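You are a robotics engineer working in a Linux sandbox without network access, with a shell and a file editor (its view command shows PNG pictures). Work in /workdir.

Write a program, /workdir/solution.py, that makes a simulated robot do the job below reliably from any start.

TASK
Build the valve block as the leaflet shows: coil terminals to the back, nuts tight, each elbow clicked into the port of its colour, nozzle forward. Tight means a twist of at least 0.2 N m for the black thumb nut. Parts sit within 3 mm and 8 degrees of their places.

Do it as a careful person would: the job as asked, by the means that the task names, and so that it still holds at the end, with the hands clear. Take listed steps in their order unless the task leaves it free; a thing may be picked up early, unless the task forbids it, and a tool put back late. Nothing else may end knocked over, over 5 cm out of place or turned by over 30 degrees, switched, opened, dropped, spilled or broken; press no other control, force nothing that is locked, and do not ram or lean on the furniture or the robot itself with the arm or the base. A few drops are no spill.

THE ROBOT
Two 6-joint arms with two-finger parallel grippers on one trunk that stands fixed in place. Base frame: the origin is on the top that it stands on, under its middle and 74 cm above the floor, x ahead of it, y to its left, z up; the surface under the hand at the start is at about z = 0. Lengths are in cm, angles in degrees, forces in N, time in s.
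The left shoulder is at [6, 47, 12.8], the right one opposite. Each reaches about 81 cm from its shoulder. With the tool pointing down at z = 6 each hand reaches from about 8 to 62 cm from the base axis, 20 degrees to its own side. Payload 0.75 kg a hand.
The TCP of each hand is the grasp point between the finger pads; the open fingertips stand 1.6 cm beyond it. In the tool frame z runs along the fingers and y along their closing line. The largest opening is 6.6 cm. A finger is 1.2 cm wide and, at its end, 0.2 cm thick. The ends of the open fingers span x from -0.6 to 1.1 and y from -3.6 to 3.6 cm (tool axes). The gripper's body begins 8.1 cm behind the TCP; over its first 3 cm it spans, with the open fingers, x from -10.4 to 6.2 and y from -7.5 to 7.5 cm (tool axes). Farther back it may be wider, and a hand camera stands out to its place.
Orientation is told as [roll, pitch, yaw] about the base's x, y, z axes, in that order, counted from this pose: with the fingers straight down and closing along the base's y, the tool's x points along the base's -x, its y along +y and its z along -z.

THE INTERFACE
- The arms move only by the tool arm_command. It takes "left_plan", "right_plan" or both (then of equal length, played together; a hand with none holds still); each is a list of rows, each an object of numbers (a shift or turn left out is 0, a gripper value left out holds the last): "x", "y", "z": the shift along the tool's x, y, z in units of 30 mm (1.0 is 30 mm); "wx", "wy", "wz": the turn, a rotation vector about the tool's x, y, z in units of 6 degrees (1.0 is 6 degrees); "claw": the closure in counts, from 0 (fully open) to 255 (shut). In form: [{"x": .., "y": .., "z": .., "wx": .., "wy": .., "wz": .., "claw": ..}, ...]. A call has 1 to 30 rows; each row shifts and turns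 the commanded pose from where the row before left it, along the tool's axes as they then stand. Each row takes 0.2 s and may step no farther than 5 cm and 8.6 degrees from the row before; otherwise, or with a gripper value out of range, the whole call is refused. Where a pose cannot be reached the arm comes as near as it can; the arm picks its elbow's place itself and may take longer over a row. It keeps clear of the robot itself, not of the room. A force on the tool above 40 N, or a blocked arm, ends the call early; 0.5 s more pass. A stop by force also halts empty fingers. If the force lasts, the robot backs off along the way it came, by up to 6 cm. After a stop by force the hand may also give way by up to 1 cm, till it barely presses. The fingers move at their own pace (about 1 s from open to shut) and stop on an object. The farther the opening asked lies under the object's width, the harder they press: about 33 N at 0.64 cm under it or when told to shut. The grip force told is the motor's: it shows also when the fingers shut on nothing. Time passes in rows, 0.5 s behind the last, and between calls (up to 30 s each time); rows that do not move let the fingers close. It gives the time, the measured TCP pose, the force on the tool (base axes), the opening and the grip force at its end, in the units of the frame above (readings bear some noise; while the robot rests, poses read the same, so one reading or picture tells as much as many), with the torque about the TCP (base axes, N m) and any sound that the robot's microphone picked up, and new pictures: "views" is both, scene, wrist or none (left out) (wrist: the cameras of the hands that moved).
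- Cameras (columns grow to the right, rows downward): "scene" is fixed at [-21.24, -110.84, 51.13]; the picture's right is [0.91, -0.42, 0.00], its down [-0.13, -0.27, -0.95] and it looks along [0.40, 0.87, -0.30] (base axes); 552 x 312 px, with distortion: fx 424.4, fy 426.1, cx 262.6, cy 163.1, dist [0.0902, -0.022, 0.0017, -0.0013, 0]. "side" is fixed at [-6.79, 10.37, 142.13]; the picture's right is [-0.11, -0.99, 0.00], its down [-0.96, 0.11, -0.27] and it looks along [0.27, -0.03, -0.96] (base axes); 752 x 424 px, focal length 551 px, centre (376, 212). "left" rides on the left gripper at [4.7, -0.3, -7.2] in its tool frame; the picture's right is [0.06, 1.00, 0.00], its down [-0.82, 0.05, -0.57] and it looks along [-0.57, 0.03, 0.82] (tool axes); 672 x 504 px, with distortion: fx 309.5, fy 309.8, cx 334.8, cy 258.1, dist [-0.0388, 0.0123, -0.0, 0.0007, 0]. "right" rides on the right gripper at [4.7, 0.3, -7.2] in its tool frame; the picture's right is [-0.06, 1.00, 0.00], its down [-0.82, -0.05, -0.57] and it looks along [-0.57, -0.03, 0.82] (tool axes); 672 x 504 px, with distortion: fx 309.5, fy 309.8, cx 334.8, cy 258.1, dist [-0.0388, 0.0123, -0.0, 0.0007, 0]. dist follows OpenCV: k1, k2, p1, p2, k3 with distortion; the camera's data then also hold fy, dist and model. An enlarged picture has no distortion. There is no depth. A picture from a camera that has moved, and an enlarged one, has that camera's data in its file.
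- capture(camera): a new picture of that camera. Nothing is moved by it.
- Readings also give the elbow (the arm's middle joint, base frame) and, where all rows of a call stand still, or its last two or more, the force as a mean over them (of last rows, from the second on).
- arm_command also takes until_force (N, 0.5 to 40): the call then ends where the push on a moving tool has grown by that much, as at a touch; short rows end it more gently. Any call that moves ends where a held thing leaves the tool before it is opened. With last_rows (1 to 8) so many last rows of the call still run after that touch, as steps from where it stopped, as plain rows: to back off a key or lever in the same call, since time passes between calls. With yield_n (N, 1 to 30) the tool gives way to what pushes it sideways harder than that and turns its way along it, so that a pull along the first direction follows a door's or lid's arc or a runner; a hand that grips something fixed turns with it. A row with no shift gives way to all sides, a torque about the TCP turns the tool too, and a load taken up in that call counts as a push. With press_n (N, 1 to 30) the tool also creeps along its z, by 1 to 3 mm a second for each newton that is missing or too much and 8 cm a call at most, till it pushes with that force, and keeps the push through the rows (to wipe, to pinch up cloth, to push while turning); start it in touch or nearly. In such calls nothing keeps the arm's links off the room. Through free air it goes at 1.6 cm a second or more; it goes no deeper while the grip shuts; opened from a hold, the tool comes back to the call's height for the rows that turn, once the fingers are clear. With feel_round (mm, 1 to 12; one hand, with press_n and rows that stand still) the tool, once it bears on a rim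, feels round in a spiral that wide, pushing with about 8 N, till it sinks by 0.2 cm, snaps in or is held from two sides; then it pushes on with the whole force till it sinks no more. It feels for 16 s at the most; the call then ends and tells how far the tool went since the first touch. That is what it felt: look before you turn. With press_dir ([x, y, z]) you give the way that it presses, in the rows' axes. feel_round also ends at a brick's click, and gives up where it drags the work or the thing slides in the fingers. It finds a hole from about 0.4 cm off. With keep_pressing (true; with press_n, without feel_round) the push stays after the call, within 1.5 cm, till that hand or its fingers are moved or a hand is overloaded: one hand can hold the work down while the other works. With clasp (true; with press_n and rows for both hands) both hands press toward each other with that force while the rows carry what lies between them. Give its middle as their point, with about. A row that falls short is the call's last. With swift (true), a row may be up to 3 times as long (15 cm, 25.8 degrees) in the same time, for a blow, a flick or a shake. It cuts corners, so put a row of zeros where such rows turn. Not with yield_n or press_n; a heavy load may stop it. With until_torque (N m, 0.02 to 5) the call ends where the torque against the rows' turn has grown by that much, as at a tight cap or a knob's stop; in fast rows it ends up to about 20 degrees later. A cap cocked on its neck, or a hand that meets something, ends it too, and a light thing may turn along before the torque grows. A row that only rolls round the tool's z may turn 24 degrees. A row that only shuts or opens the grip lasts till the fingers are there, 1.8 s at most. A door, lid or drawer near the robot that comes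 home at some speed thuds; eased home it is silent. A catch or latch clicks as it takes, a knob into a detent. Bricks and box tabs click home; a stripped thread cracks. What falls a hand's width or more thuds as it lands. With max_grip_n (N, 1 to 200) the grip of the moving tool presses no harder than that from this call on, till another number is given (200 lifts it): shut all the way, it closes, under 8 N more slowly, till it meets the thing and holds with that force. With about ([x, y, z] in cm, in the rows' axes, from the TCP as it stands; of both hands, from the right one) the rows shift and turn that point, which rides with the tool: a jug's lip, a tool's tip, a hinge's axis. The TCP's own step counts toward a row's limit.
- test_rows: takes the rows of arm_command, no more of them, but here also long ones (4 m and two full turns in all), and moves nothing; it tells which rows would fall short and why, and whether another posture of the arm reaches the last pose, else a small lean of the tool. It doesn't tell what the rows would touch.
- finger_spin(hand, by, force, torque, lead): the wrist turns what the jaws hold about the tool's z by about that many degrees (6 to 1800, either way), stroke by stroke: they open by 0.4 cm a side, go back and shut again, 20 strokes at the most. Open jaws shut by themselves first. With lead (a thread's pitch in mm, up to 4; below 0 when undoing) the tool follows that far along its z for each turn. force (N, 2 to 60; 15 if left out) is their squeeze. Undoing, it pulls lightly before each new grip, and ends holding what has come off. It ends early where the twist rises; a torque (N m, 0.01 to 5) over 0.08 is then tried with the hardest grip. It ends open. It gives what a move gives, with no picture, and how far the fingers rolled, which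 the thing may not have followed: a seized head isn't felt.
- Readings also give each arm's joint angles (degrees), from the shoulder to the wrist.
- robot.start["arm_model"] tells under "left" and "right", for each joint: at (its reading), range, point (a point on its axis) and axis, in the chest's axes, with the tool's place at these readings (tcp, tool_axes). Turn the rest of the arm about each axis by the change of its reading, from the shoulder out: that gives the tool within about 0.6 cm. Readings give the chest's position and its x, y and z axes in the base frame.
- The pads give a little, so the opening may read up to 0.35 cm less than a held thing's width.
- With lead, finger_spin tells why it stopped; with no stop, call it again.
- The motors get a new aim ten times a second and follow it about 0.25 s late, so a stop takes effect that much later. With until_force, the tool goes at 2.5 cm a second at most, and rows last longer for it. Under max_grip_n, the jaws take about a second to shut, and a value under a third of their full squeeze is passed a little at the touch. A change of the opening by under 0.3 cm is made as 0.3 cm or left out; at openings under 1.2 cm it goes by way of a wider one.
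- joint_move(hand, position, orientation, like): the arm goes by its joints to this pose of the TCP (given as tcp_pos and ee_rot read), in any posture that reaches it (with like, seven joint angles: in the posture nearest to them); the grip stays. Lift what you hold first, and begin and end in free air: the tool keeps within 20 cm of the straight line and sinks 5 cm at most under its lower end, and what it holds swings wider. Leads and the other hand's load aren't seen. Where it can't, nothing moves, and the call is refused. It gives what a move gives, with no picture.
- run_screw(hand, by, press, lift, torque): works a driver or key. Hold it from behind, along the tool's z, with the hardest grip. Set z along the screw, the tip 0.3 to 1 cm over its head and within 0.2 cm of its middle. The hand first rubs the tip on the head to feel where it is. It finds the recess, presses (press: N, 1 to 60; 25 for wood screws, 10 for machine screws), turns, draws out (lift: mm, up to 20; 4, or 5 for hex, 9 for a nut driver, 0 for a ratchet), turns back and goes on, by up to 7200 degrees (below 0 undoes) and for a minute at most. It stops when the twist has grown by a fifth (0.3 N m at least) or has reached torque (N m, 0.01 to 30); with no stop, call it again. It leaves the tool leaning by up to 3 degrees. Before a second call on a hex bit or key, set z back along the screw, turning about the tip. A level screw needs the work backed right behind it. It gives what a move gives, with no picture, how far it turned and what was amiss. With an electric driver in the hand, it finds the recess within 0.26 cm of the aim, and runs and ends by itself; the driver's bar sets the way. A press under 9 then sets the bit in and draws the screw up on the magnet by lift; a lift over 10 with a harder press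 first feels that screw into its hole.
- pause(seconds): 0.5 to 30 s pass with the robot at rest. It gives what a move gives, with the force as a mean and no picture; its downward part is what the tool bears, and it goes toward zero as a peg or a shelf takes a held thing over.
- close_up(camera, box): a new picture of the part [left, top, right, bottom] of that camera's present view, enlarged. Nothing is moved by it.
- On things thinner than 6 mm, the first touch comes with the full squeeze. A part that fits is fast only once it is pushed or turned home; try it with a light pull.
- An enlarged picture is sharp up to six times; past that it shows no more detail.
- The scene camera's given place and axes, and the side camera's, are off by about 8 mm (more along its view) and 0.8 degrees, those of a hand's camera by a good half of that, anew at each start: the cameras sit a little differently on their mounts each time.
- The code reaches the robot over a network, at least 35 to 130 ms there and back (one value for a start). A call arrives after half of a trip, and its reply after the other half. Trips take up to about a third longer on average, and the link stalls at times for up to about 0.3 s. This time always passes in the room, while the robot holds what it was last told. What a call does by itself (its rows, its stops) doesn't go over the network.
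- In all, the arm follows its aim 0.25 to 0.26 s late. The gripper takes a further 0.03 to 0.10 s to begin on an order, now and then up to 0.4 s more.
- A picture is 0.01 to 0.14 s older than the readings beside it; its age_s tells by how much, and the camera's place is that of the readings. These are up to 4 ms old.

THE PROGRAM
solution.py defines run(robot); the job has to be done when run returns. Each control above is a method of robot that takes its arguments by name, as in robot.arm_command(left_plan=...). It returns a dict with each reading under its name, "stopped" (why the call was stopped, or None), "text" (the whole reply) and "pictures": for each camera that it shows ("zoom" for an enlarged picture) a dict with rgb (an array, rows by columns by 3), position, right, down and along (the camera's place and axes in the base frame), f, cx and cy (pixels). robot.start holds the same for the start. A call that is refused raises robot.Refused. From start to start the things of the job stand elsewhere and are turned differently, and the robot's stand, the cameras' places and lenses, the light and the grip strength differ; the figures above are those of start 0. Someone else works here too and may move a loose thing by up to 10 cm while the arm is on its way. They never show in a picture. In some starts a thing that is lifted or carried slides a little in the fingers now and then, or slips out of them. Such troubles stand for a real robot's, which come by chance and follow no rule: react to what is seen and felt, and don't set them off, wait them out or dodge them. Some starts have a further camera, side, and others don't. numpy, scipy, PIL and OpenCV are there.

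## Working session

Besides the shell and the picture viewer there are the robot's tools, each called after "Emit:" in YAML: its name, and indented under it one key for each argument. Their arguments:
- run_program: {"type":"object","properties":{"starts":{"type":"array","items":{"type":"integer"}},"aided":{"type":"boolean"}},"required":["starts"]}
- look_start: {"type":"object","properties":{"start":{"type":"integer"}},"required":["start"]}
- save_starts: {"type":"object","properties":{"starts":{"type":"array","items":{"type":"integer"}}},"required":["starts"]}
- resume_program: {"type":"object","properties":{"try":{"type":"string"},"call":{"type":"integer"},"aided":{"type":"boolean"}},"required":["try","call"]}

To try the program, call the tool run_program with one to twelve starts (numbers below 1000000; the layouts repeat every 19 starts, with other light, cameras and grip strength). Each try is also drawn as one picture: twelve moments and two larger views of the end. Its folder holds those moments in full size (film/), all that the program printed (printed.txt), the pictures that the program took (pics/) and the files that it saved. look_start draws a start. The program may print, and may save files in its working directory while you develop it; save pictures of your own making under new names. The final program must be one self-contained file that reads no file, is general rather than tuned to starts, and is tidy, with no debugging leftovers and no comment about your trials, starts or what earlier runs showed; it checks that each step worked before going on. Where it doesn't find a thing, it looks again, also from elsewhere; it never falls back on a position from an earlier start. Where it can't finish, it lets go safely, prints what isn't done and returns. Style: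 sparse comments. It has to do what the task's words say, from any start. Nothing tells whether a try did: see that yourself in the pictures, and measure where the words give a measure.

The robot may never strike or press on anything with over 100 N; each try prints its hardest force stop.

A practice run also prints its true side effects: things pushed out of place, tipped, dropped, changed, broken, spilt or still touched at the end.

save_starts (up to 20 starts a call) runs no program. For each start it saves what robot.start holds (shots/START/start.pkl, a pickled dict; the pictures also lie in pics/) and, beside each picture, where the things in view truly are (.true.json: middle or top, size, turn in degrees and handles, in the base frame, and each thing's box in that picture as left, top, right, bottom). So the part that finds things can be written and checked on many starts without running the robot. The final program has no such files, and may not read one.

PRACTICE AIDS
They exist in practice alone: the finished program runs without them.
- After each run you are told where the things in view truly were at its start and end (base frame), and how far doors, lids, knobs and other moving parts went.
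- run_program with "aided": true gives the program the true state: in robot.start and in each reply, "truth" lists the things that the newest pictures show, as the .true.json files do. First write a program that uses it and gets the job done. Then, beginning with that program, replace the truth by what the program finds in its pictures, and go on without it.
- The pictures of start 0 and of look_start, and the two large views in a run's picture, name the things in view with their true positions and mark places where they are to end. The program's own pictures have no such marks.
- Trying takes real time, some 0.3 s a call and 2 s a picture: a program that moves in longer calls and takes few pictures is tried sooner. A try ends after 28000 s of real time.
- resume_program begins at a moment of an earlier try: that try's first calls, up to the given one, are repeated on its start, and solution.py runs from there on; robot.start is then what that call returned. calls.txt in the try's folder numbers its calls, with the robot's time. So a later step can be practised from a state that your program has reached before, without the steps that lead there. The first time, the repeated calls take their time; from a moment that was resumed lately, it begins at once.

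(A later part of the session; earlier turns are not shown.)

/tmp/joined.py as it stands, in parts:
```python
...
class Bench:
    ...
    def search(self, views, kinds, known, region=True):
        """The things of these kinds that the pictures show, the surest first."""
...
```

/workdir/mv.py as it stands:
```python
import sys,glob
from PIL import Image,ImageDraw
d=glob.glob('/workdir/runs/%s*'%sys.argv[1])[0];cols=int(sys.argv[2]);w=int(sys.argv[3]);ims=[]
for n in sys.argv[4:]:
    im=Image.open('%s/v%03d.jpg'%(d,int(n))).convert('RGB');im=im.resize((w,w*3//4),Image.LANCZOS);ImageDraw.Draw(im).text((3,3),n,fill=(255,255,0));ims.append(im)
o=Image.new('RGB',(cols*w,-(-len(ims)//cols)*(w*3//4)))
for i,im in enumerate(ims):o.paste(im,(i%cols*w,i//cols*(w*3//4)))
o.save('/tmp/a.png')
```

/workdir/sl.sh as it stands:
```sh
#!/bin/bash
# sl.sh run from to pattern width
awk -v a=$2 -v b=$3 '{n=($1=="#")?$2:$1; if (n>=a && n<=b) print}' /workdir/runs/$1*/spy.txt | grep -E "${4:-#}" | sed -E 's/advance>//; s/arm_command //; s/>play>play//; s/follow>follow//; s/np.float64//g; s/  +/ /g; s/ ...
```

View /tmp/a.png

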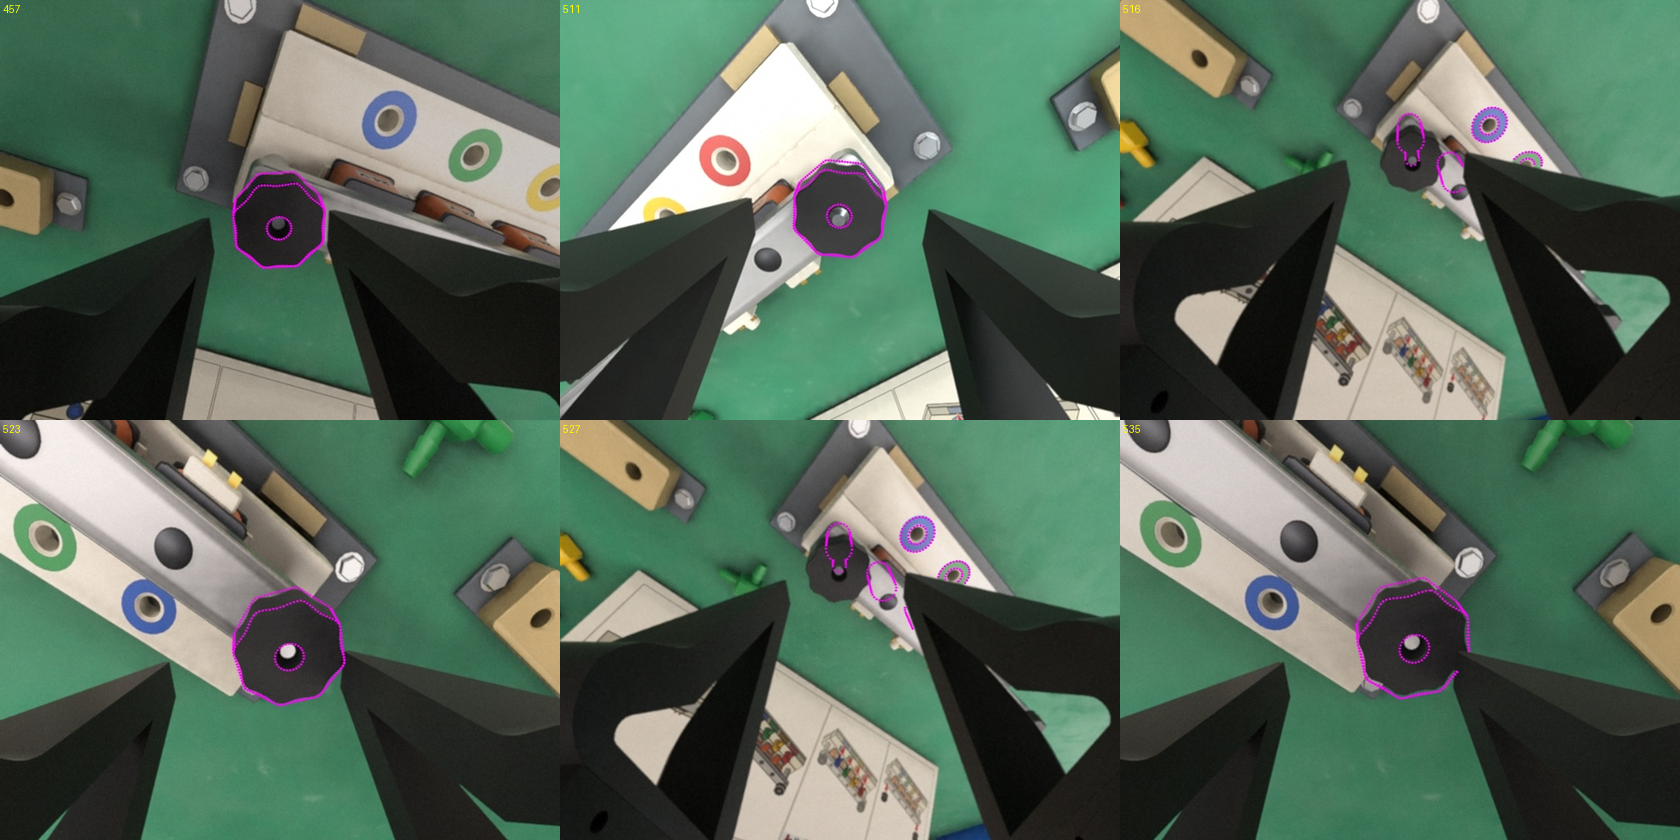

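```bash
cd /workdir; sed -n '515,521p' runs/038_start0/calls.txt | cut -c1-400; ls runs/038_start0 | grep -v -E '^(v[0-9]|cp)'; cp solution.py /tmp/sol_038.py; cat > solution.py <<'EOF'
import cv2, numpy as np
def run(robot):
    def rep(r):
        print(r['right_tcp_pos'], r['right_ee_rot'], r['right_force'], r['right_joint angles'] if 'right_joint angles' in r else '', [(t['name'][:8], t.get('centre')) for t in r.get('truth', []) if any(k in t['name'] for k in ('bar', 'nut', 'manif'))])
    rep(robot.start)
    for i in range(8):
        r = robot.arm_command(right_plan=[{'wz': -171/8/6}], views='both')
        rep(r)
EOF
```

```text
515 759.5 s arm_command
516 759.6 s capture
517 761.6 s arm_command
518 763.8 s arm_command
519 764.8 s arm_command
520 766.2 s arm_command
521 767.5 s arm_command
calls.txt
film
film.png
forces.txt
moves.txt
pics
printed.txt
solution.py
spy.txt
views.pkl
```

Emit:
resume_program:
  try: "038_start0"
  call: 517
  aided: true

```text
start 0: the program ran to its end; ended at 768 s after 8 calls; force stops 0; side effects: vb bar is still touched; picture: runs/039_start0/film.png
truly, at the start (base frame, cm): valve plunger middle [29.2, 14.9, 1.4], turned 38.0 degrees; valve coil middle [49.2, -6.2, 1.4], turned -152.0 degrees; valve plunger middle [48.5, 14.1, 1.4], turned -91.0 degrees; valve coil middle [55.4, 30.0, 1.4], turned 125.0 degrees; valve plunger middle [29.8, 37.2, 1.4], turned -23.0 degrees; valve coil middle [35.8, 22.6, 1.4], turned -157.0 degrees; valve plunger middle [17.1, 24.6, 1.4], turned 27.0 degrees; valve coil middle [38.7, 38.6, 1.4], turned -12.0 degrees; clamp bar middle [30.1, -8.4, 0.5], turned -101.0 degrees; red hose elbow middle [62.5, -23.8, 0.8], turned 105.0 degrees; yellow hose elbow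 middle [57.6, -23.6, 0.8], turned 4.0 degrees; green hose elbow middle [49.3, -12.8, 0.8], turned -136.0 degrees; blue hose elbow middle [53.6, -31.9, 0.8], turned -179.0 degrees; black thumb nut middle [49.4, 7.1, 0.8], turned -166.0 degrees; black thumb nut middle [40.1, -23.9, 0.8], turned -166.0 degrees; air manifold middle [41.4, 0.0, 4.6], turned -90.0 degrees
truly, at the end (base frame, cm): valve plunger middle [41.2, -6.0, 5.1], turned 11.0 degrees; valve coil middle [41.4, -2.0, 5.2], turned -92.0 degrees; valve plunger middle [41.3, -2.0, 5.1], turned -79.0 degrees; valve coil middle [41.5, 6.0, 5.2], turned -90.0 degrees; valve plunger middle [41.3, 2.0, 5.1], turned -25.0 degrees; valve coil middle [41.4, -6.0, 5.2], turned -90.0 degrees; valve coil middle [41.5, 2.0, 5.2], turned -89.0 degrees; clamp bar middle [40.9, 0.0, 7.1], turned -91.0 degrees; red hose elbow middle [62.5, -23.8, 0.8], turned 105.0 degrees; yellow hose elbow middle [57.6, -23.6, 0.8], turned 4.0 degrees; green hose elbow middle [49.3, -12.8, 0.8], turned -136.0 degrees; blue hose elbow middle [53.6, -31.9, 0.8], turned -179.0 degrees; black thumb nut middle [40.7, 9.6, 8.1], turned -163.0 degrees; black thumb nut middle [40.6, -9.6, 8.8], turned 174.0 degrees; air manifold middle [40.7, 0.0, 5.3], turned -90.0 degrees; leaflet middle [65.1, 1.5, 13.3], turned -92.0 degrees
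[42.06, -9.47, 8.7] [-2.3, -0.2, 44.1] [0.5, 0.3, 2.3] [47.0, 35.9, 0.0, 63.5, -2.4, 80.5, 3.3] [('clamp ba', [41.9, 0.1, 6.3]), ('black th', [41.9, 9.6, 7.4]), ('black th', [41.9, -9.6, 8.0]), ('air mani', [41.4, 0.0, 4.6])]
[41.91, -9.54, 8.41] [-1.9, 1.0, 65.5] [0.1, -0.2, 0.5] [47.0, 36.0, 0.0, 63.9, -2.2, 80.4, -18.1] [('clamp ba', [41.9, 0.1, 6.3]), ('black th', [41.9, 9.6, 7.4]), ('black th', [41.9, -9.6, 8.0]), ('air mani', [41.4, 0.0, 4.6])]
[41.94, -9.46, 8.41] [-1.5, 1.4, 86.6] [-0.1, 0.5, 0.3] [47.0, 36.0, 0.0, 63.9, -2.1, 80.2, -39.3] [('clamp ba', [41.9, 0.1, 6.3]), ('black th', [41.9, 9.6, 7.4]), ('black th', [41.9, -9.6, 8.0]), ('air mani', [41.4, 0.0, 4.6])]
[41.91, -9.49, 8.37] [-0.7, 1.9, 107.7] [-1.0, -0.6, 1.3] [47.0, 36.1, 0.0, 64.0, -2.1, 80.3, -60.4] [('clamp ba', [41.9, 0.1, 6.3]), ('black th', [41.9, 9.6, 7.4]), ('black th', [41.9, -9.6, 8.0]), ('air mani', [41.4, 0.0, 4.6])]
[41.86, -9.55, 8.29] [0.2, 2.2, 129.2] [-2.8, -3.9, -0.1] [47.1, 36.1, 0.0, 64.1, -2.2, 80.3, -81.8] [('clamp ba', [41.9, 0.1, 6.3]), ('black th', [41.9, 9.6, 7.4]), ('black th', [41.9, -9.6, 8.0]), ('air mani', [41.4, 0.0, 4.6])]
[42.22, -9.77, 8.32] [0.8, 2.2, 150.2] [-0.5, -3.5, -0.4] [46.7, 36.1, 0.0, 64.0, -2.4, 80.1, -103.1] [('clamp ba', [41.9, 0.1, 6.3]), ('black th', [41.9, 9.6, 7.4]), ('black th', [41.9, -9.6, 8.0]), ('air mani', [41.3, 0.0, 4.6])]
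[42.95, -9.92, 8.3] [0.8, 2.7, 171.1] [6.5, 1.6, 0.9] [46.1, 36.1, 0.0, 64.0, -2.8, 79.0, -124.5] [('clamp ba', [41.9, 0.1, 6.3]), ('black th', [41.9, 9.6, 7.4]), ('black th', [41.9, -9.6, 8.1]), ('air mani', [41.3, 0.0, 4.6])]
[43.39, -10.03, 8.5] [1.3, 2.9, -168.5] [12.6, 6.7, 4.4] [45.7, 36.0, 0.0, 63.9, -2.8, 78.4, -145.3] [('clamp ba', [41.5, 0.1, 6.6]), ('black th', [41.5, 9.6, 7.7]), ('black th', [41.4, -9.6, 8.3]), ('air mani', [41.1, 0.0, 4.9])]
[43.49, -9.72, 9.0] [1.7, 2.9, -147.4] [10.8, 6.9, 6.3] [45.7, 35.8, 0.0, 63.3, -2.4, 78.4, -166.5] [('clamp ba', [40.9, 0.0, 7.1]), ('black th', [40.7, 9.6, 8.1]), ('black th', [40.6, -9.6, 8.8]), ('air mani', [40.7, 0.0, 5.3])]
```

```bash
cd /workdir; cp /tmp/sol_038.py solution.py; cat > /tmp/st.py <<'EOF'
import re,glob,numpy as np
for d in sorted(glob.glob('/workdir/runs/038_*')):
    prev=None; out=[]
    for l in open(d+'/spy.txt'):
        m=re.search(r"\} \[([-\d.]+), ([-\d.]+), ([-\d.]+)\]",l)
        if 'tighten' in l and '#' in l and 'check' not in l and 'TROUBLE' not in l: out.append('\n   '+' '.join(l.split()[3:5])+':')
        if '# ' in l and 'stroke' in l:
            z=re.search(r'\[(.*)\]',l).group(1).split(); out.append('s%+.2f'%float(z[2]))
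        if m:
            z=float(m.group(3))
            if 'screw>roll' in l and 'until_torque' not in l: out.append('(r%+.2f)'%(z-prev))
            prev=z
    print(d[-8:],' '.join(out))
EOF
python3 /tmp/st.py | cut -c1-260
```

```text
8_start0 
   left 0.0: (r-0.31) s-0.03 (r+0.25) s-0.12 (r+0.07) s-0.14 (r+0.03) s+0.18 (r-0.02) s+0.09 (r+0.03) s-0.14 (r+0.05) s-0.18 (r+0.01) s-0.15 
   right 0.0: (r+0.41) 
   right 0.0: (r+0.50) 
   right 0.0: (r+0.29) 
   right 0.0: (r+0.26)
_start11 
   left 0.0: (r-0.27) s-0.05 (r+0.11) s+0.06 (r+0.08) s-0.19 (r+0.12) s-0.06 (r+0.05) s-0.09 (r+0.00) s-0.13 (r+0.01) s-0.20 (r+0.03) s-0.15 
   right 0.0: (r-0.35) s-0.08 (r+0.04) s+0.04 (r+0.08) s+0.13 (r+0.08) s-0.07 (r+0.06) s-0.10 (r+0.06) s-0.05 (r+0.06) s+0.01 (r+0.02) s+0.02
_start12 
   left 0.0: (r-0.50) s-0.13 (r+0.04) s-0.15 (r+0.03) s-0.06 (r+0.04) s+0.01 (r+0.08) s+0.06 (r+0.08) s+0.06 (r+0.13) s-0.06 (r+0.08) s-0.03 
   right 0.0: (r-0.34) s+0.53 (r-0.25) s-0.22 (r-0.05) s+0.04 (r+0.05) s+0.04 (r+0.14) s-0.29 (r+0.11) s-0.22 (r-0.03) s+0.07 (r+0.06) s+0.12 (r-0.03) s+0.08
_start13 
   left 0.0: (r-0.48) s+0.03 (r+0.15) s-0.04 (r+0.13) s+0.05 (r+0.10) s+0.10 (r+0.02) s+0.05 (r+0.04) s+0.13 (r-0.08) s-0.01 (r+0.09) s-0.11 
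   right 0.0: (r-0.51) s+0.27 (r+0.18) s-0.01 (r-0.01) s-0.14 (r+0.20) s-0.05 (r-0.07) s+0.09 (r+0.07) s+0.12 (r+0.01) s+0.13 (r+0.13) s-0.16
_start15 
   left 0.0: (r-0.20) s-0.07 (r+0.10) s-0.02 (r+0.05) s-0.04 (r+0.11) s+0.04 (r+0.04) s-0.11 (r+0.02) s-0.13 (r+0.09) s-0.11 (r-0.01) s-0.12 
   right 0.0: (r-0.26) s-0.02 (r+0.01) s-0.09 (r+0.01) s-0.15 (r+0.01) s-0.13 (r+0.07) s-0.08 (r+0.08) s+0.03 (r+0.06) s+0.07 (r+0.00) s+0.10
_start16 
_start17 
   left 0.0: (r-0.19) s-0.08 (r+0.06) s-0.02 (r+0.04) s-0.04 (r+0.03) s+0.01 (r+0.09) s+0.01 (r+0.08) s+0.08 (r+0.03) s-0.10 (r+0.01) s-0.08 
   right 0.0: (r+0.34) 
   right 0.0: (r-0.22) s-0.08 (r-0.06) s-0.20 (r-0.01) s-0.15 (r+0.09) s+0.03 (r+0.05) s+0.04 (r+0.05) s+0.05 (r+0.05) s+0.08 (r+0.06) s+0.13
_start18 
   left 0.0: (r-0.30) s+0.04 (r+0.16) s-0.07 (r-0.03) s+0.14 (r+0.14) s-0.16 (r+0.05) s-0.14 (r+0.02) s-0.19 (r+0.04) s-0.07 (r+0.00) s-0.06 
   right 0.0: (r-0.24) s+0.09 (r+0.06) s+0.15 (r+0.05) s-0.16 (r-0.06) s-0.09 (r+0.08) s-0.03 (r+0.06) s+0.01 (r+0.05) s+0.04 (r+0.01) s+0.08
8_start3 
   left 0.0: (r-0.19) s-0.17 (r+0.07) s-0.09 (r+0.04) s-0.09 (r+0.07) s-0.06 (r+0.05) s-0.08 (r+0.04) s-0.14 (r+0.05) s-0.13 (r-0.04) s-0.17 
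   left 5.5: (r-0.28) s-0.11 (r+0.04) s-0.60 (r-0.82) s-0.02 (r+0.42) s+0.37 (r+0.34) s+0.37 (r-0.16) s-0.18 (r+0.65) s-0.05 (r+0.08) s+0.67 (r-0.07) s+0.23
8_start5 
   left 0.0: (r-0.27) s+0.11 (r+0.06) s+0.11 (r+0.07) s-0.25 (r-0.06) s+0.18 (r+0.15) s-0.03 (r+0.00) s-0.13 (r-0.03) s-0.21 (r-0.01) s-0.08 
   right 0.0: (r-0.34) s-0.21 (r+0.21) s-0.03 (r+0.07) s-0.11 (r+0.01) s-0.19 (r+0.02) s-0.26 (r+0.04) s-0.26 (r+0.02) s-0.02 (r+0.01) s+0.00
```

```bash
cd /workdir; ./sl.sh 038_start3 600 720 '#|stopped' 250
```

```text
 # 600 pick left cost 8.55 tilt 40.0 width 1.6 3.4 True True
 # 601 hover 0.72 [ 0.01 -0.2 0.02 -0.12 0.04 -0.26 -0. ]
 # 605 gripped [-0.14 0.22 -0.14 -0.21 0.35 -0.18] 1.48 1.6 [ 0.1 -0.7 -0.1]
 # 607 in hand 0.95 [-0.13 0.02 -0.21 0.44 0.53 -0.19 -0.01]
 # 609 put final [38.65 16.01 3. ] 1.4 0.0
 # 610 in hand 0.76 [ 0.04 0. -0.07 -0.31 0.24 0.18 -0.01]
 # 611 target 0.96 186 [ 0.01 0.04 -0.01 -0.12 -0.13 0.04 0. ]
 # 618 INSERTED 0: 0.6 -0.1 -0.03 0.2 F1; 0: 0.9 0.0 0.48 -2.2 F4; 0: 0.0 0.1 0.28 -4.9 F1; 0: 0.2 0.1 -0.00 -11.4 F0; 0: 0.6 -0.2 -0.09 -13.1 F12; 0.09
 # 619 push 14 [-2. 1.8 13.5] [38.32 16.04 5.02]
 # 620 push 20 [-1.4 -1.5 19.2] [38.32 16.03 5.02]
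 # 621 push 25 [ 1.2 -2.7 22.7] [38.29 16.03 4.94]
 # 624 === checkpoint yellow elbow
 # 630 inspect yellow elbow [ 31.06 -19.79 0.8 ] 0.90/0.98/0.0 0.88/0.23/0.0 0.66/0.99/0.0 0.63/0.49/0.0 0.62/0.78/0.0 [-0.07 -0.02 0.01 0.02 0.11 5.47 -0.01]
 # 632 pick right cost 21.1 tilt 50.0 width 3.2 4.2 True True
 # 633 hover 0.95 [ 0.11 -0.02 0.08 -0.09 -0.02 -0.02 -0.01]
 # 636 gripped [ 0.09 -0.1 -0.12 0.08 0.03 -0.16] 3.1 3.2 [-2. -0.9 2.7]
 # 638 in hand 0.76 [ 0.03 -0. 0.01 1.25 7.5 -1. 0. ]
 # 641 put stop [ 47.65 -10.67 1.88] 1.3 2
 # 642 in hand 0.74 [ 0.03 -0. 0.03 1.12 7.5 -0.99 0. ]
 # 643 target 0.93 85 [ 0.05 -0.23 0.04 -0.02 -0. -0.15 0. ]
 # 654 INSERTED 0: 2.1 -0.9 0.17 6.3 F1; 0: 3.0 -1.4 -0.35 5.3 F3; 0: 0.9 0.7 -0.42 2.7 F3; 0: -0.1 0.3 -0.08 0.4 F4; 0: 0.5 1.4 -0.14 -1.1 F4; 1: 0.4 1.6 -0.05 -4.7 F3; 1: -0.0 0.0 -0.35 -11.6 F5; 0.14
 # 658 target 0.78 137 [ 0.05 -0.33 0.07 -0.02 -0.05 -0.16 -0. ]
 # 658 left 0.95 0.06 [-0.01 0.07 0.06 0.01 -0.15 -2.29 0. ] [(0.95)]
 # 658 === checkpoint yellow elbow
 # 662 pick left cost 8.54 tilt 40.0 width 1.6 3.4 True True
 # 663 hover 0.7 [-0.02 -0.17 0.01 -0. 0.03 -1.81 -0. ]
 # 667 gripped [ 0.15 -0.14 0.15 -0.25 0.55 0.1 ] 1.48 1.6 [-7.3 9.8 0.9]
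668 1058.7 build>fit_all>attempt>move> {'left_plan': 5} [46.79, -10.57, 4.12] [3.9, -40.0, -38.1] [3.1, -4.3, 1.0] 1.48 stopped in row 5 (left hand): the force on the tool passed its limit at 40 N (the readings are from after the stop)
 # 669 in hand 0.72 [-0.03 -0. 0.04 0.2 -2.35 -0.16 0. ]
671 1060.3 build>fit_all>attempt>put>travel> {'left_plan': 21} [46.71, -10.5, 4.18] [3.8, -39.9, -38.7] [2.8, -4.5, -0.7] 1.48 stopped in row 3 (left hand): the force on the tool passed its limit at 40 N (the readings are from after the stop)
 # 671 TROUBLE the left arm did not get to its pose
673 1061.8 build>fit_all>attempt>recover>attempt>put>travel> {'left_plan': 20} [46.4, -10.4, 4.45] [4.4, -38.8, -39.2] [-3.7, 2.7, 3.7] 1.48 stopped in row 4 (left hand): the force on the tool passed its limit at 40 N (the readings are from after the
 # 673 TROUBLE the left arm did not get to its pose
674 1063.3 build>fit_all>attempt>recover>move> {'left_plan': 5, 'until_force': 6} [46.57, -10.54, 4.23] [4.5, -39.8, -39.4] [0.7, -1.7, 1.7] 1.48 stopped in row 3 (left hand): the force on the tool changed by as much as was asked; the commanded pose 
 # 681 === checkpoint yellow elbow
 # 685 inspect yellow elbow [ 46.96 -10.39 2.13] 0.90/0.99/0.0 0.76/0.44/0.0 0.73/0.30/0.0 0.72/0.36/0.0 0.70/0.29/0.0 [ 0.02 -0.03 0.01 0.14 0.01 -3.65 -0.01]
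 # 689 pick left cost 8.17 tilt 39.91 width 1.6 3.4 True True
 # 690 hover 0.73 [-0.1 -0.1 -0. -0.06 0.22 0.18 0. ]
 # 694 gripped [-0.17 0.06 0.19 0.21 -0.06 -0.22] 1.48 1.6 [-6.5 10.3 0.4]
 # 696 in hand 0.93 [-0.02 0.01 -0.05 -0.23 -0.5 0.13 -0. ]
 # 698 put final [38.66 12.01 3. ] 1.4 0.0
 # 699 in hand 0.84 [-0. 0. 0.02 -0.23 -0.68 0.18 0. ]
 # 700 target 0.95 229 [ 0.02 0.03 -0. -0.08 0.01 -0.01 0. ]
 # 707 INSERTED 0: -0.0 0.0 0.09 -0.2 F4; 0: -0.0 0.0 0.09 -0.2 F4; 1: -0.2 0.1 -0.03 -7.2 F1; 1: 0.5 -0.2 0.12 -10.5 F13; 0.35
 # 708 push 14 [-3. 2.9 10.3] [38.49 12.07 5.31]
 # 709 push 20 [ 1.1 -2.5 18.8] [38.49 12.09 5.3 ]
 # 710 push 25 [ 1.4 -2.3 22.6] [38.48 12.1 5.28]
 # 711 push 29 [ 0.9 -1.3 27.8] [38.48 12.06 5.18]
 # 714 === checkpoint green elbow
 # 720 inspect green elbow [ 53.39 -20.81 0.8 ] 0.92/0.84/0.0 0.84/0.26/0.0 0.65/0.75/0.0 0.63/0.24/0.0 0.63/0.24/0.0 [-0. 0.07 0.02 0.1 0.11 0.65 -0.01]
```

```bash
cd /workdir; ./sl.sh 038_start3 714 900 '#|stopped' 200; ./sl.sh 038_start3 663 669 . 200
```

```text
 # 714 === checkpoint green elbow
 # 720 inspect green elbow [ 53.39 -20.81 0.8 ] 0.92/0.84/0.0 0.84/0.26/0.0 0.65/0.75/0.0 0.63/0.24/0.0 0.63/0.24/0.0 [-0. 0.07 0.02 0.1 0.11 0.65 -0.01]
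 # 722 pick right cost 23.45 tilt 0.15 width 3.2 4.2 True True
 # 723 hover 0.75 [-0.07 -0.01 0.01 -0.03 0.07 -0.04 -0. ]
 # 730 gripped [ 0.09 0.19 0.05 -1.12 0.74 -0.01] 3.1 3.2 [-6.9 -3.8 0.6]
 # 732 in hand 0.71 [ 0.01 0. -0.02 0.46 0.35 0.1 -0. ]
 # 734 put stop [ 22.57 -12.62 0.8 ] 0.0 4
 # 735 in hand 0.75 [ 0. 0. -0.01 0.28 0.43 0.07 -0. ]
 # 739 left 0.79 -0.03 [ 0.06 -0.18 -0.03 -0.28 0.16 0.24 -0.01] [(0.79)]
 # 739 === checkpoint green elbow
 # 741 pick right cost 18.12 tilt 40.0 width 3.2 5.0 True True
 # 742 hover 0.8 [ 0.07 -0.16 -0. 0.05 -0.04 0.33 0. ]
 # 746 gripped [ 0. 0.12 -0.02 -0.17 -0.07 0.07] 3.07 3.2 [3.8 7.6 0.6]
 # 748 in hand 0.69 [-0.06 0. 0.02 0.32 0.53 0.46 0. ]
 # 751 put stop [ 47.65 -10.67 1.88] 1.3 2
 # 752 in hand 0.77 [ 0.02 0.01 -0. 0.19 -0.59 -0.22 -0. ]
 # 753 target 0.93 107 [ 0.11 -0.2 0.1 0.04 -0.07 -0.04 -0. ]
 # 766 INSERTED 0: 2.5 0.3 -0.31 1.6 F2; 0: 3.0 0.8 -0.19 1.5 F4; 1: 3.6 1.2 -0.34 1.2 F5; 2: 2.4 1.0 -0.27 1.3 F7; 3: 1.4 1.3 -0.06 1.3 F7; 4: -0.8 -1.0 0.00 -10.6 F1; 4: 0.5 0.5 0.21 -12.7 F9; 0.03
 # 770 target 0.77 204 [ 0.11 -0.21 0.14 0.02 -0. -0.08 -0. ]
 # 770 left 0.51 -0.01 [-0.01 0. -0.01 -0.27 -0.24 -0.15 0. ] [(0.51)]
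 # 770 === checkpoint green elbow
 # 773 pick right cost 7.66 tilt 40.0 width 1.6 3.4 True True
 # 774 hover 0.5 [ 0.07 -0.22 0.04 -0.08 0.04 -1.09 -0.01]
 # 779 gripped [-0.1 -0.1 0.04 0.54 -0.15 -0.13] 1.48 1.6 [-0.8 -3.3 0.5]
 # 781 slid? 0.47 0.47 [ 0.11 0.01 -0.06 -0.46 -0.1 0.11]
 # 781 in hand 0.47 [ 0.11 0.01 -0.06 -0.46 -0.1 0.11 -0.01]
 # 783 put final [38.67 8.01 3. ] 1.4 0.0
 # 784 in hand 0.82 [ 0.02 0. -0.04 -0.01 0.09 0.1 -0. ]
 # 785 target 0.92 194 [-0.05 -0.01 -0.03 -0.08 -0.05 -0.1 -0. ]
 # 793 INSERTED 0: 0.1 0.3 -0.22 1.3 F0; 0: 0.9 1.5 0.20 -0.7 F7; 1: 0.3 0.2 0.01 -3.4 F3; 1: 0.1 0.0 -0.07 -6.8 F4; 1: -0.0 0.1 -0.12 -12.8 F8; 0.12
 # 794 push 14 [-0.8 1. 11.8] [38.36 8. 5.14]
 # 795 push 20 [-2.2 -4. 18.9] [38.36 8.01 5.11]
 # 796 push 25 [-0.5 -5.6 22.7] [38.39 8. 5.03]
 # 799 === checkpoint blue elbow
 # 803 inspect blue elbow [ 39.41 -11.53 0.8 ] 0.89/0.89/0.0 0.82/0.26/0.0 0.68/0.94/0.0 0.63/0.64/0.0 0.63/0.47/0.0 [ 0.12 -0. 0.01 0.05 0.12 -5.89 -0.01]
 # 805 pick right cost 13.13 tilt 49.88 width 3.2 4.2 True True
 # 806 hover 0.9 [-0.11 -0.11 0.01 -0.1 -0.13 -0.02 -0. ]
 # 813 gripped [-0.07 -0.07 0.05 0.31 0.07 0.08] 3.1 3.2 [-1.4 -3.6 0.8]
 # 815 in hand 0.95 [ 0.02 0.01 -0.03 -0.18 -0.31 0.03 -0. ]
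 # 818 put stop [ 47.66 -15.07 1.88] 1.3 2
 # 819 in hand 0.78 [ 0.02 0. -0.02 -0.2 2.68 -0.26 -0. ]
 # 820 target 0.94 289 [ 0.1 -0.23 0.05 0.03 -0.06 -0.16 -0. ]
 # 829 INSERTED 0: 2.2 1.0 -0.03 2.5 F2; 0: 0.8 0.9 0.31 0.9 F3; 0: 0.2 1.0 0.36 0.5 F4; 1: -0.3 0.1 0.06 -9.0 F2; 1: 0.2 -0.0 0.33 -11.8 F5; 0.12
 # 833 target 0.82 278 [ 0.08 -0.23 0.08 0.32 -0.15 -0.11 -0. ]
 # 833 left 0.94 0.07 [ 0.03 0.03 0.07 -0.13 0.23 -0.73 -0. ] [(0.94)]
 # 833 === checkpoint blue elbow
 # 835 pick right cost 2.58 tilt 20.0 width 1.6 3.4 True True
 # 836 hover 0.95 [ 0.09 -0.14 0.03 -0.1 0.03 -0.61 -0.01]
 # 840 gripped [-0.08 -0.16 -0.02 0.05 -0.07 0.18] 1.48 1.6 [-4.7 -3.2 1.3]
 # 842 in hand 0.77 [ 0.06 0.01 -0.11 -0.5 0.38 0.48 -0.01]
 # 844 put final [38.68 4.01 3. ] 1.4 0.0
 # 845 in hand 0.83 [ 0.13 0.01 0.1 0.03 -1.48 -0.39 0.01]
 # 846 target 0.93 87 [-0.02 -0.03 -0.01 0. 0. -0.07 -0. ]
 # 853 INSERTED 0: 2.3 1.6 -0.17 1.9 F2; 0: 1.9 1.5 -0.01 0.5 F9; 1: -0.6 0.0 0.01 -9.4 F3; 1: 0.7 0.4 0.03 -12.2 F12; 0.18
 # 854 push 14 [-4.9 -8.7 10. ] [38.87 3.94 5.4 ]
 # 855 push 20 [ 1.3 2.3 17.3] [38.86 3.93 5.38]
 # 856 push 25 [ 4.8 9.4 26. ] [38.85 3.95 5.29]
663 None build>fit_all>attempt>pick>look>look close_up {'camera': 'left'} 
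 # 663 hover 0.7 [-0.02 -0.17 0.01 -0. 0.03 -1.81 -0. ]
664 1053.4 build>fit_all>attempt>pick>move> {'left_plan': 3} [45.94, -9.98, 5.03] [3.9, -39.7, -37.0] [-5.1, 9.1, 0.2] 3.39 
665 1054.4 build>fit_all>attempt>pick>settle {'left_plan': 2} [46.1, -10.03, 5.59] [4.1, -39.9, -36.9] [-5.1, 9.6, -0.4] 3.39 
666 1055.9 build>fit_all>attempt>pick>move> {'left_plan': 5} [47.03, -10.86, 3.96] [4.0, -39.7, -36.9] [-7.3, 10.5, 0.3] 3.39 
667 1057.1 build>fit_all>attempt>pick>grip {'left_plan': 1} [47.11, -10.8, 3.94] [3.9, -39.6, -36.8] [-7.3, 9.8, 0.9] 1.48 
 # 667 gripped [ 0.15 -0.14 0.15 -0.25 0.55 0.1 ] 1.48 1.6 [-7.3 9.8 0.9]
668 1058.7 build>fit_all>attempt>move> {'left_plan': 5} [46.79, -10.57, 4.12] [3.9, -40.0, -38.1] [3.1, -4.3, 1.0] 1.48 stopped in row 5 (left hand): the force on the tool passed its limit at 40 N (th
669 None build>fit_all>attempt>sight_load>look>look close_up {'camera': 'left'} 
 # 669 in hand 0.72 [-0.03 -0. 0.04 0.2 -2.35 -0.16 0. ]
```

View /workdir/runs/038_start3/film.png

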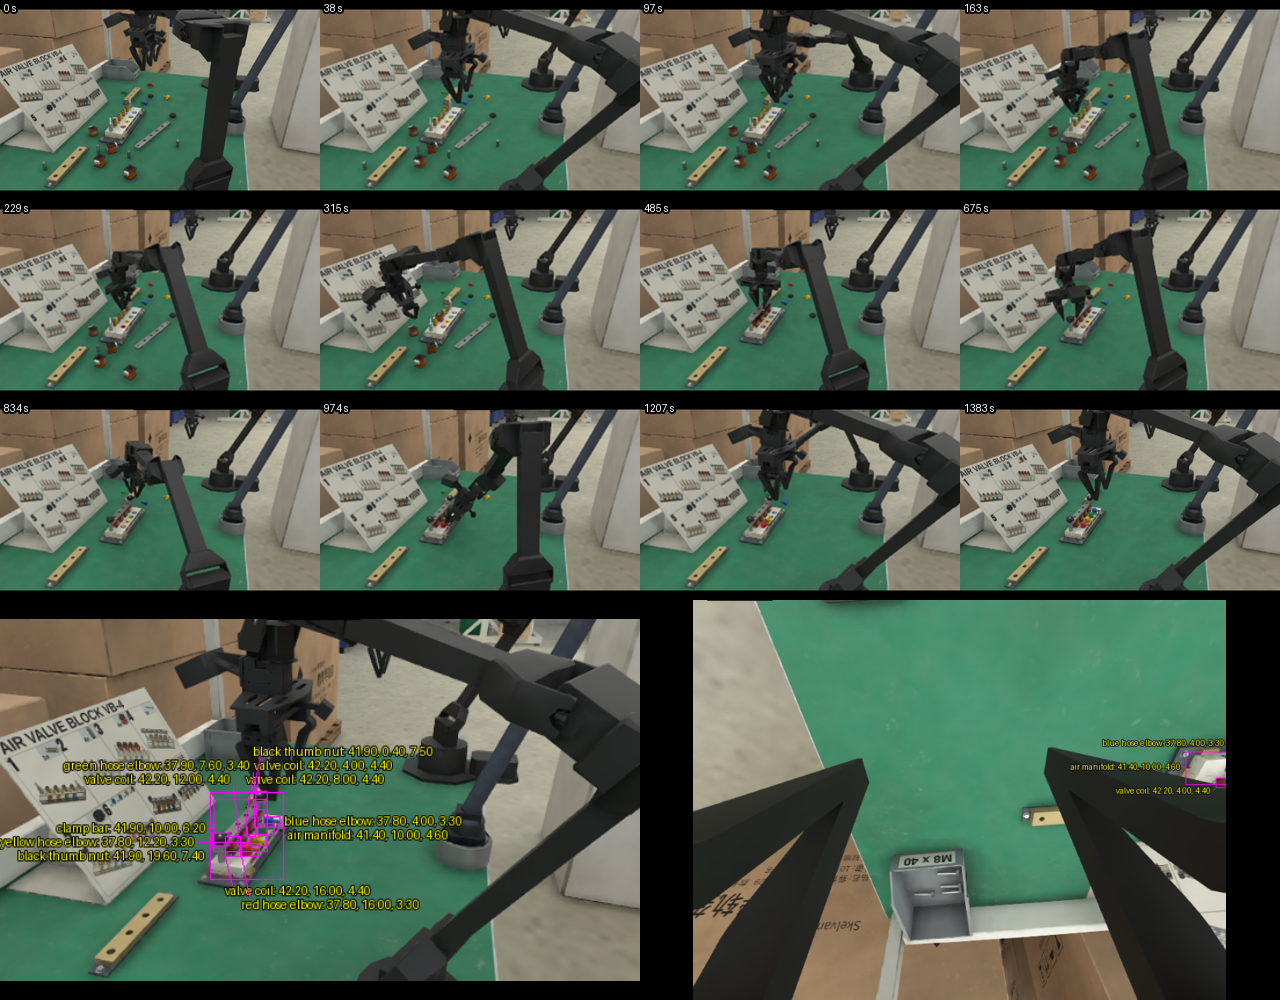

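```bash
cd /workdir; python3 mv.py 038_start3 3 560 699 700 784 785 845 846; ./sl.sh 038_start3 707 716 . 170; ./sl.sh 038_start3 793 801 . 170
```

```text
707 1121.8 build>fit_all>attempt>put>thread>insert>nudge {'left_plan': 3} [38.5, 11.84, 5.57] [1.2, -40.4, -3.7] [-7.4, 3.9, 15.0] 1.48 
 # 707 INSERTED 0: -0.0 0.0 0.09 -0.2 F4; 0: -0.0 0.0 0.09 -0.2 F4; 1: -0.2 0.1 -0.03 -7.2 F1; 1: 0.5 -0.2 0.12 -10.5 F13; 0.35
708 1123.0 build>fit_all>attempt>put>click>push {'left_plan': 3} [38.51, 11.83, 5.57] [1.3, -40.5, -4.1] [-3.0, 2.9, 10.3] 1.48 
 # 708 push 14 [-3. 2.9 10.3] [38.49 12.07 5.31]
709 1124.2 build>fit_all>attempt>put>click>push {'left_plan': 3} [38.51, 11.85, 5.56] [0.8, -40.5, -3.7] [1.1, -2.5, 18.8] 1.48 
 # 709 push 20 [ 1.1 -2.5 18.8] [38.49 12.09 5.3 ]
710 1125.4 build>fit_all>attempt>put>click>push {'left_plan': 3} [38.5, 11.86, 5.54] [0.7, -40.5, -3.5] [1.4, -2.3, 22.6] 1.48 
 # 710 push 25 [ 1.4 -2.3 22.6] [38.48 12.1 5.28]
711 1126.6 build>fit_all>attempt>put>click>push {'left_plan': 3} [38.5, 11.82, 5.44] [0.8, -40.5, -3.8] [0.9, -1.3, 27.8] 1.48 heard: snap
 # 711 push 29 [ 0.9 -1.3 27.8] [38.48 12.06 5.18]
712 1128.0 build>fit_all>attempt>put>push {'left_plan': 3} [38.52, 11.82, 5.45] [0.9, -40.3, -3.6] [-3.3, 4.2, 5.5] 1.48 
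713 1129.0 build>fit_all>attempt>put>release>grip {'left_plan': 1} [38.5, 11.69, 5.38] [0.5, -40.1, -3.6] [-0.2, 0.7, 0.6] 2.0 
714 1130.6 build>fit_all>attempt>put>release>move> {'left_plan': 5} [36.48, 12.25, 7.21] [1.8, -39.7, -4.5] [3.0, -4.5, -2.5] 2.0 
 # 714 === checkpoint green elbow
715 None build>fit_all>attempt>next_part>inspect>view>use>park>travel>route test_rows {'left_plan': 9} every row is in reach
716 1135.5 build>fit_all>attempt>next_part>inspect>view>use>park>travel> {'left_plan': 20} [23.96, 38.59, 28.22] [1.0, -0.2, -3.5] [0.1, -0.7, -3.2] 6.61 
793 1274.5 build>fit_all>attempt>put>thread>insert>nudge {'right_plan': 3} [37.95, 8.59, 5.16] [-1.4, -41.9, 3.0] [-4.0, -4.9, 8.6] 1.48 
 # 793 INSERTED 0: 0.1 0.3 -0.22 1.3 F0; 0: 0.9 1.5 0.20 -0.7 F7; 1: 0.3 0.2 0.01 -3.4 F3; 1: 0.1 0.0 -0.07 -6.8 F4; 1: -0.0 0.1 -0.12 -12.8 F8; 0.12
794 1275.7 build>fit_all>attempt>put>click>push {'right_plan': 3} [37.94, 8.58, 5.15] [-1.2, -42.2, 3.0] [-0.8, 1.0, 11.8] 1.48 
 # 794 push 14 [-0.8 1. 11.8] [38.36 8. 5.14]
795 1276.9 build>fit_all>attempt>put>click>push {'right_plan': 3} [37.94, 8.59, 5.12] [-1.4, -42.1, 3.3] [-2.2, -4.0, 18.9] 1.48 
 # 795 push 20 [-2.2 -4. 18.9] [38.36 8.01 5.11]
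796 1278.1 build>fit_all>attempt>put>click>push {'right_plan': 3} [37.97, 8.58, 5.04] [-1.3, -42.1, 3.1] [-0.5, -5.6, 22.7] 1.48 heard: snap
 # 796 push 25 [-0.5 -5.6 22.7] [38.39 8. 5.03]
797 1279.3 build>fit_all>attempt>put>push {'right_plan': 3} [37.96, 8.57, 5.07] [-1.5, -42.1, 3.2] [0.1, -2.6, 5.5] 1.48 
798 1281.1 build>fit_all>attempt>put>release>grip {'right_plan': 1} [37.89, 8.53, 5.03] [-1.5, -41.9, 3.1] [-1.5, -2.8, -0.2] 2.0 
799 1282.7 build>fit_all>attempt>put>release>move> {'right_plan': 5} [35.8, 8.49, 6.43] [-2.9, -41.8, 4.4] [2.9, 11.2, -0.6] 2.0 heard: pop
 # 799 === checkpoint blue elbow
800 None build>fit_all>attempt>next_part>inspect>view>travel>route test_rows {'right_plan': 9} every row is in reach
801 1288.3 build>fit_all>attempt>next_part>inspect>view>travel> {'right_plan': 24} [39.62, -10.98, 10.85] [0.8, 13.5, 22.0] [1.7, 1.9, 2.2] 6.61 
```

View /tmp/a.png

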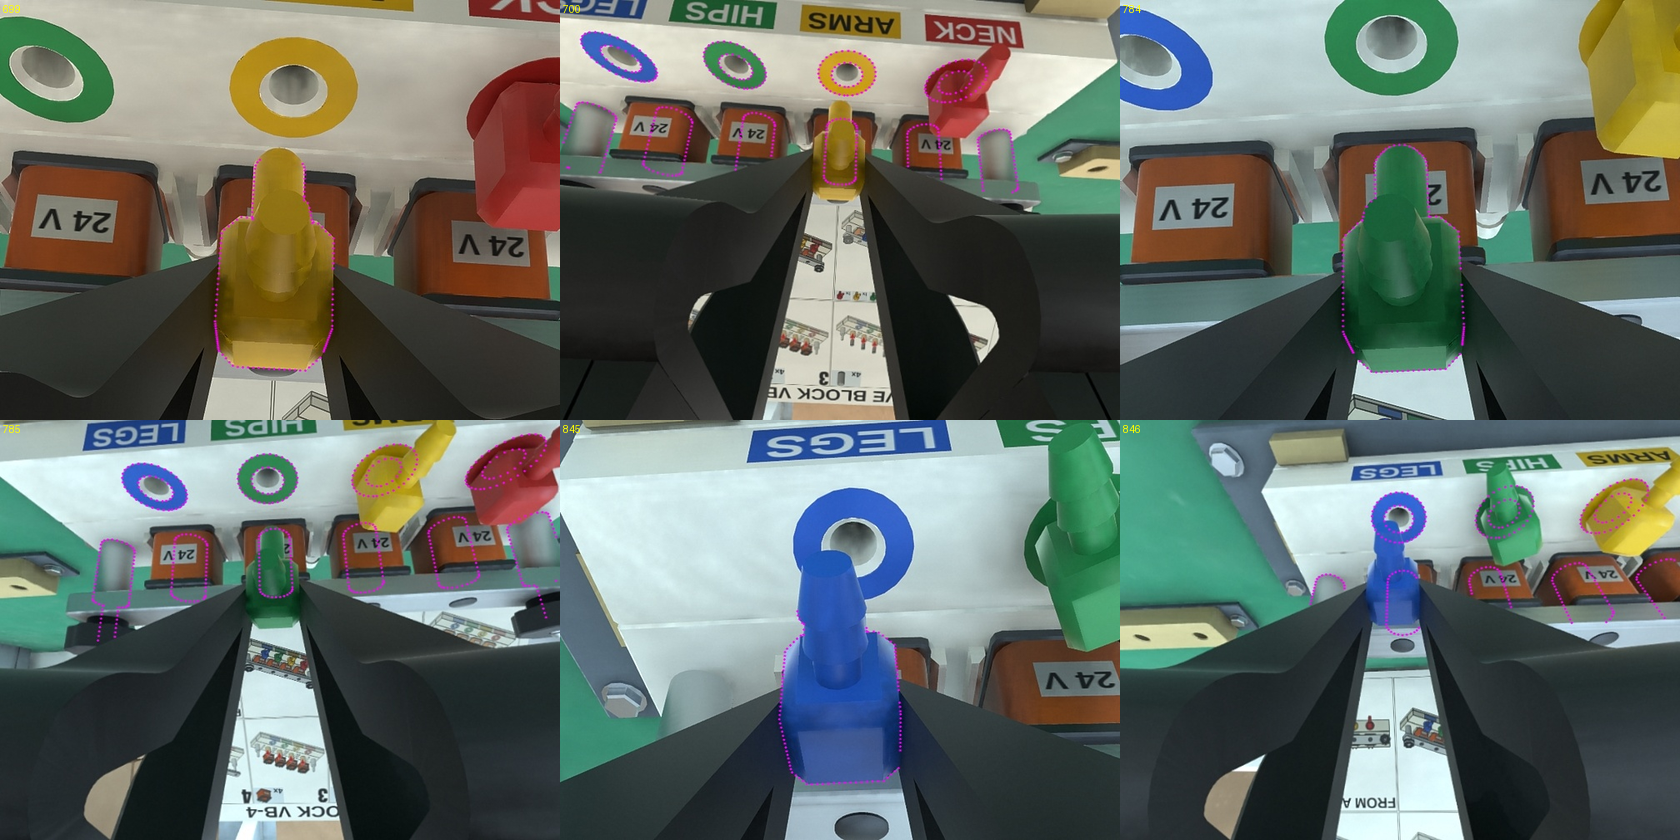

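```bash
cd /workdir; grep -H "passed its limit" runs/03[3-8]*/spy.txt | sed -E 's/runs\///; s/spy.txt://; s/build>fit_all>//' | cut -c1-170; echo; grep -H "pop" runs/03[3-8]*/spy.txt | sed -E 's/runs\///; s/spy.txt://; s/build>fit_all>//' | cut -c1-170; echo; ./sl.sh 038_start16 235 345 '#|stopped' 220
```

```text
033_start9/98 146.3 advance>pick>grip arm_command {'left_plan': 1} [2.92, 19.24, 2.15] [-2.1, 33.5, 12.3] [0.7, -0.6, 0.7] 2.74 stopped in row 1 (left hand): the force on
033_start9/145 203.5 advance>pick>grip arm_command {'left_plan': 1} [9.48, 14.83, 2.23] [-2.3, 23.6, 7.9] [-0.8, -0.8, 0.2] 1.72 stopped in row 1 (left hand): the force o
033_start9/160 218.1 advance>pick>settle>play>play arm_command {'left_plan': 2} [2.72, 19.72, 2.15] [-1.4, 33.8, 15.7] [0.8, 2.8, 4.0] 2.81 stopped in row 2 (left hand): 
033_start9/211 276.7 advance>pick>grip arm_command {'left_plan': 1} [9.64, 14.66, 2.26] [-2.3, 23.4, 12.8] [-1.0, 0.2, 0.3] 0.89 stopped in row 1 (left hand): the force o
036_start2/150 205.7 advance>next_part>inspect>view>travel>follow>follow>play>play arm_command {'left_plan': 23} [52.63, 51.95, 18.59] [-11.6, 14.1, 43.3] [-1.9, -1.2, -0
036_start2/   # 150 TROUBLE the left arm did not get to its pose: stopped in row 16 (left hand): the force on the tool passed its limit at 45 N (the readings are from aft
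038_start3/668 1058.7 attempt>advance>move>follow>follow>play>play arm_command {'left_plan': 5} [46.79, -10.57, 4.12] [3.9, -40.0, -38.1] [3.1, -4.3, 1.0] 1.48 stopped in
038_start3/671 1060.3 attempt>advance>put>travel>follow>follow>play>play arm_command {'left_plan': 21} [46.71, -10.5, 4.18] [3.8, -39.9, -38.7] [2.8, -4.5, -0.7] 1.48 sto
038_start3/673 1061.8 attempt>recover>attempt>put>travel>follow>follow>play>play arm_command {'left_plan': 20} [46.4, -10.4, 4.45] [4.4, -38.8, -39.2] [-3.7, 2.7, 3.7] 1.

038_start3/799 1282.7 attempt>advance>put>release>move>follow>follow>play>play arm_command {'right_plan': 5} [35.8, 8.49, 6.43] [-2.9, -41.8, 4.4] [2.9, 11.2, -0.6] 2.0 h

 # 237 INSERTED 0: 0.6 -0.7 0.24 -0.5 F0; 0: -0.3 0.0 0.33 -3.5 F2; 0: -0.3 -0.0 0.22 -7.5 F1; 0: -0.0 -0.1 0.30 -14.6 F1; 0: -0.2 -0.1 0.28 -22.6 F1; 0.04
 # 241 target 0.79 324 [ 0.01 -0.01 -0.01 0.01 0.26 0.1 0. ]
 # 241 left 0.61 -0.03 [-0.01 0.02 -0.03 -0.16 -0.23 -0.07 0. ] [(0.61), (0.61)]
 # 241 === checkpoint coil
 # 245 inspect coil [46.08 17.21 1.4 ] 0.71/0.90/0.8 0.63/0.85/0.2 0.63/0.85/0.2 0.62/0.85/0.2 0.54/0.23/0.5 [ 0.05 0.08 0. -0.09 -0.04 -0.69 -0. ]
 # 248 pick left cost 1.27 tilt 10.1 width 2.8 3.8 True True
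 # 249 hover 0.01 [-0.09 -0.1 0.03 -0.01 0. -7.14 -0.01]
 # 249 TROUBLE the coil is not where it was
 # 249 === checkpoint coil
 # 253 inspect coil [27.97 41.32 1.4 ] 0.69/0.92/0.8 0.63/0.87/0.2 0.63/0.81/0.3 0.63/0.84/0.2 0.54/0.23/0.5 [ 0.12 -0.06 0. 0.08 0. -5.54 0. ]
 # 255 pick left cost 1.16 tilt 0.08 width 2.8 4.6 True True
 # 256 hover 0.69 [-0.02 0.01 0. -0.01 0.12 -0.09 -0. ]
 # 264 gripped [-0.01 -0.02 -0. 0.23 0.16 -0.09] 2.74 2.8 [ 0.1 -0.1 -0.5]
 # 266 in hand 0.67 [ 0.24 0.01 -0.01 -0.23 -1.51 0.16 -0. ]
268 370.5 build>fit_all>attempt>put>travel> {'left_plan': 29} [27.62, 40.85, 12.57] [-1.8, -0.7, -95.2] [0.6, 1.4, -2.7] 0.0 stopped in row 5 (left hand): the held thing left the tool
 # 268 TROUBLE the left arm did not get to its pose
 # 276 === checkpoint coil
 # 280 inspect coil [47.45 33.66 1.4 ] 0.69/0.93/0.8 0.61/0.86/0.2 0.60/0.86/0.2 0.60/0.84/0.2 0.53/0.22/0.6 [ 0.06 0.01 -0. -0.05 0.02 -2.2 0. ]
 # 282 pick left cost 2.1 tilt 10.0 width 2.8 4.6 True True
 # 283 hover 0.62 [-0.04 0.01 -0.01 -0.29 -0.59 -0.03 0. ]
 # 286 gripped [ 0.15 0.03 0.03 -0.24 0.09 -0.13] 2.75 2.8 [0.2 0.3 5.3]
 # 288 in hand 0.66 [ 0.09 0.01 -0.04 0.32 -0.88 0.1 -0. ]
290 394.4 build>fit_all>attempt>put>travel> {'left_plan': 17} [46.67, 33.68, 8.73] [-0.8, -7.4, -16.5] [0.0, 0.8, -2.9] 0.0 stopped in row 4 (left hand): the held thing left the tool
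 # 290 TROUBLE the left arm did not get to its pose
 # 295 === checkpoint coil
 # 299 inspect coil [28.12 38.55 1.4 ] 0.54/0.38/0.1 0.52/0.27/0.2 0.52/0.27/0.3 0.51/0.27/0.3 0.49/0.11/0.2 [-0.15 -0.19 -0.01 -0.02 0.75 -0.99 0.01]
 # 302 pick left cost 1.48 tilt 0.75 width 2.8 4.6 True True
 # 303 hover 0.23 [-0.1 -0. -0.12 -0.23 0. -3.37 0.03]
 # 303 TROUBLE the coil is not where it was
 # 303 === checkpoint coil
 # 306 gone coil [46.12 17.3 1.4 ]
 # 313 inspect coil [45.4 8.61 1.4 ] 0.72/0.92/0.7 0.64/0.85/0.2 0.62/0.83/0.2 0.62/0.86/0.2 0.56/0.22/0.5 [-0.01 0.01 0. -0.03 0.12 -6.92 -0. ]
 # 315 pick left cost 0.9 tilt 4.95 width 2.8 4.6 True True
 # 316 hover 0.6 [-0.01 0.05 -0.01 -0.29 -0.28 0.02 0. ]
 # 322 gripped [ 0.14 0.12 0.13 -0.39 0.45 0.06] 2.75 2.8 [ 2.2 -1.2 -0.4]
 # 324 in hand 0.66 [ 0.18 0.01 -0.02 0.43 -0.88 0.17 -0. ]
 # 326 put final [37.02 6.93 3.4 ] 2.3 0.0
 # 327 in hand 0.6 [-0.05 -0. 0.01 0.06 2.62 0.04 0. ]
 # 328 target 0.9 446 [-0.01 0.04 -0. 0.02 0.11 0.04 0. ]
 # 337 INSERTED 0: 0.8 -0.8 0.25 3.7 F1; 0: -1.0 -0.3 0.02 -2.2 F1; 0: -0.9 0.3 -0.06 -5.2 F-1; 0: 0.5 -0.6 -0.17 -12.4 F2; 0: 0.5 -0.4 -0.29 -20.0 F3; 0: 0.4 -0.4 -0.32 -23.8 F6; -0.08
 # 341 target 0.78 392 [-0.03 0.05 0.01 -0.09 0.06 0. -0. ]
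 # 341 left 0.54 -0.01 [ 0.01 0. -0.01 -0.26 0.12 0.23 0. ] [(0.54), (0.53)]
 # 341 === checkpoint coil
 # 345 inspect coil [46.56 33.14 1.4 ] 0.71/0.95/0.8 0.63/0.85/0.2 0.62/0.86/0.2 0.62/0.87/0.2 0.53/0.21/0.5 [ 0.02 0.08 -0. 0.06 -0.01 -5.3 0. ]
```

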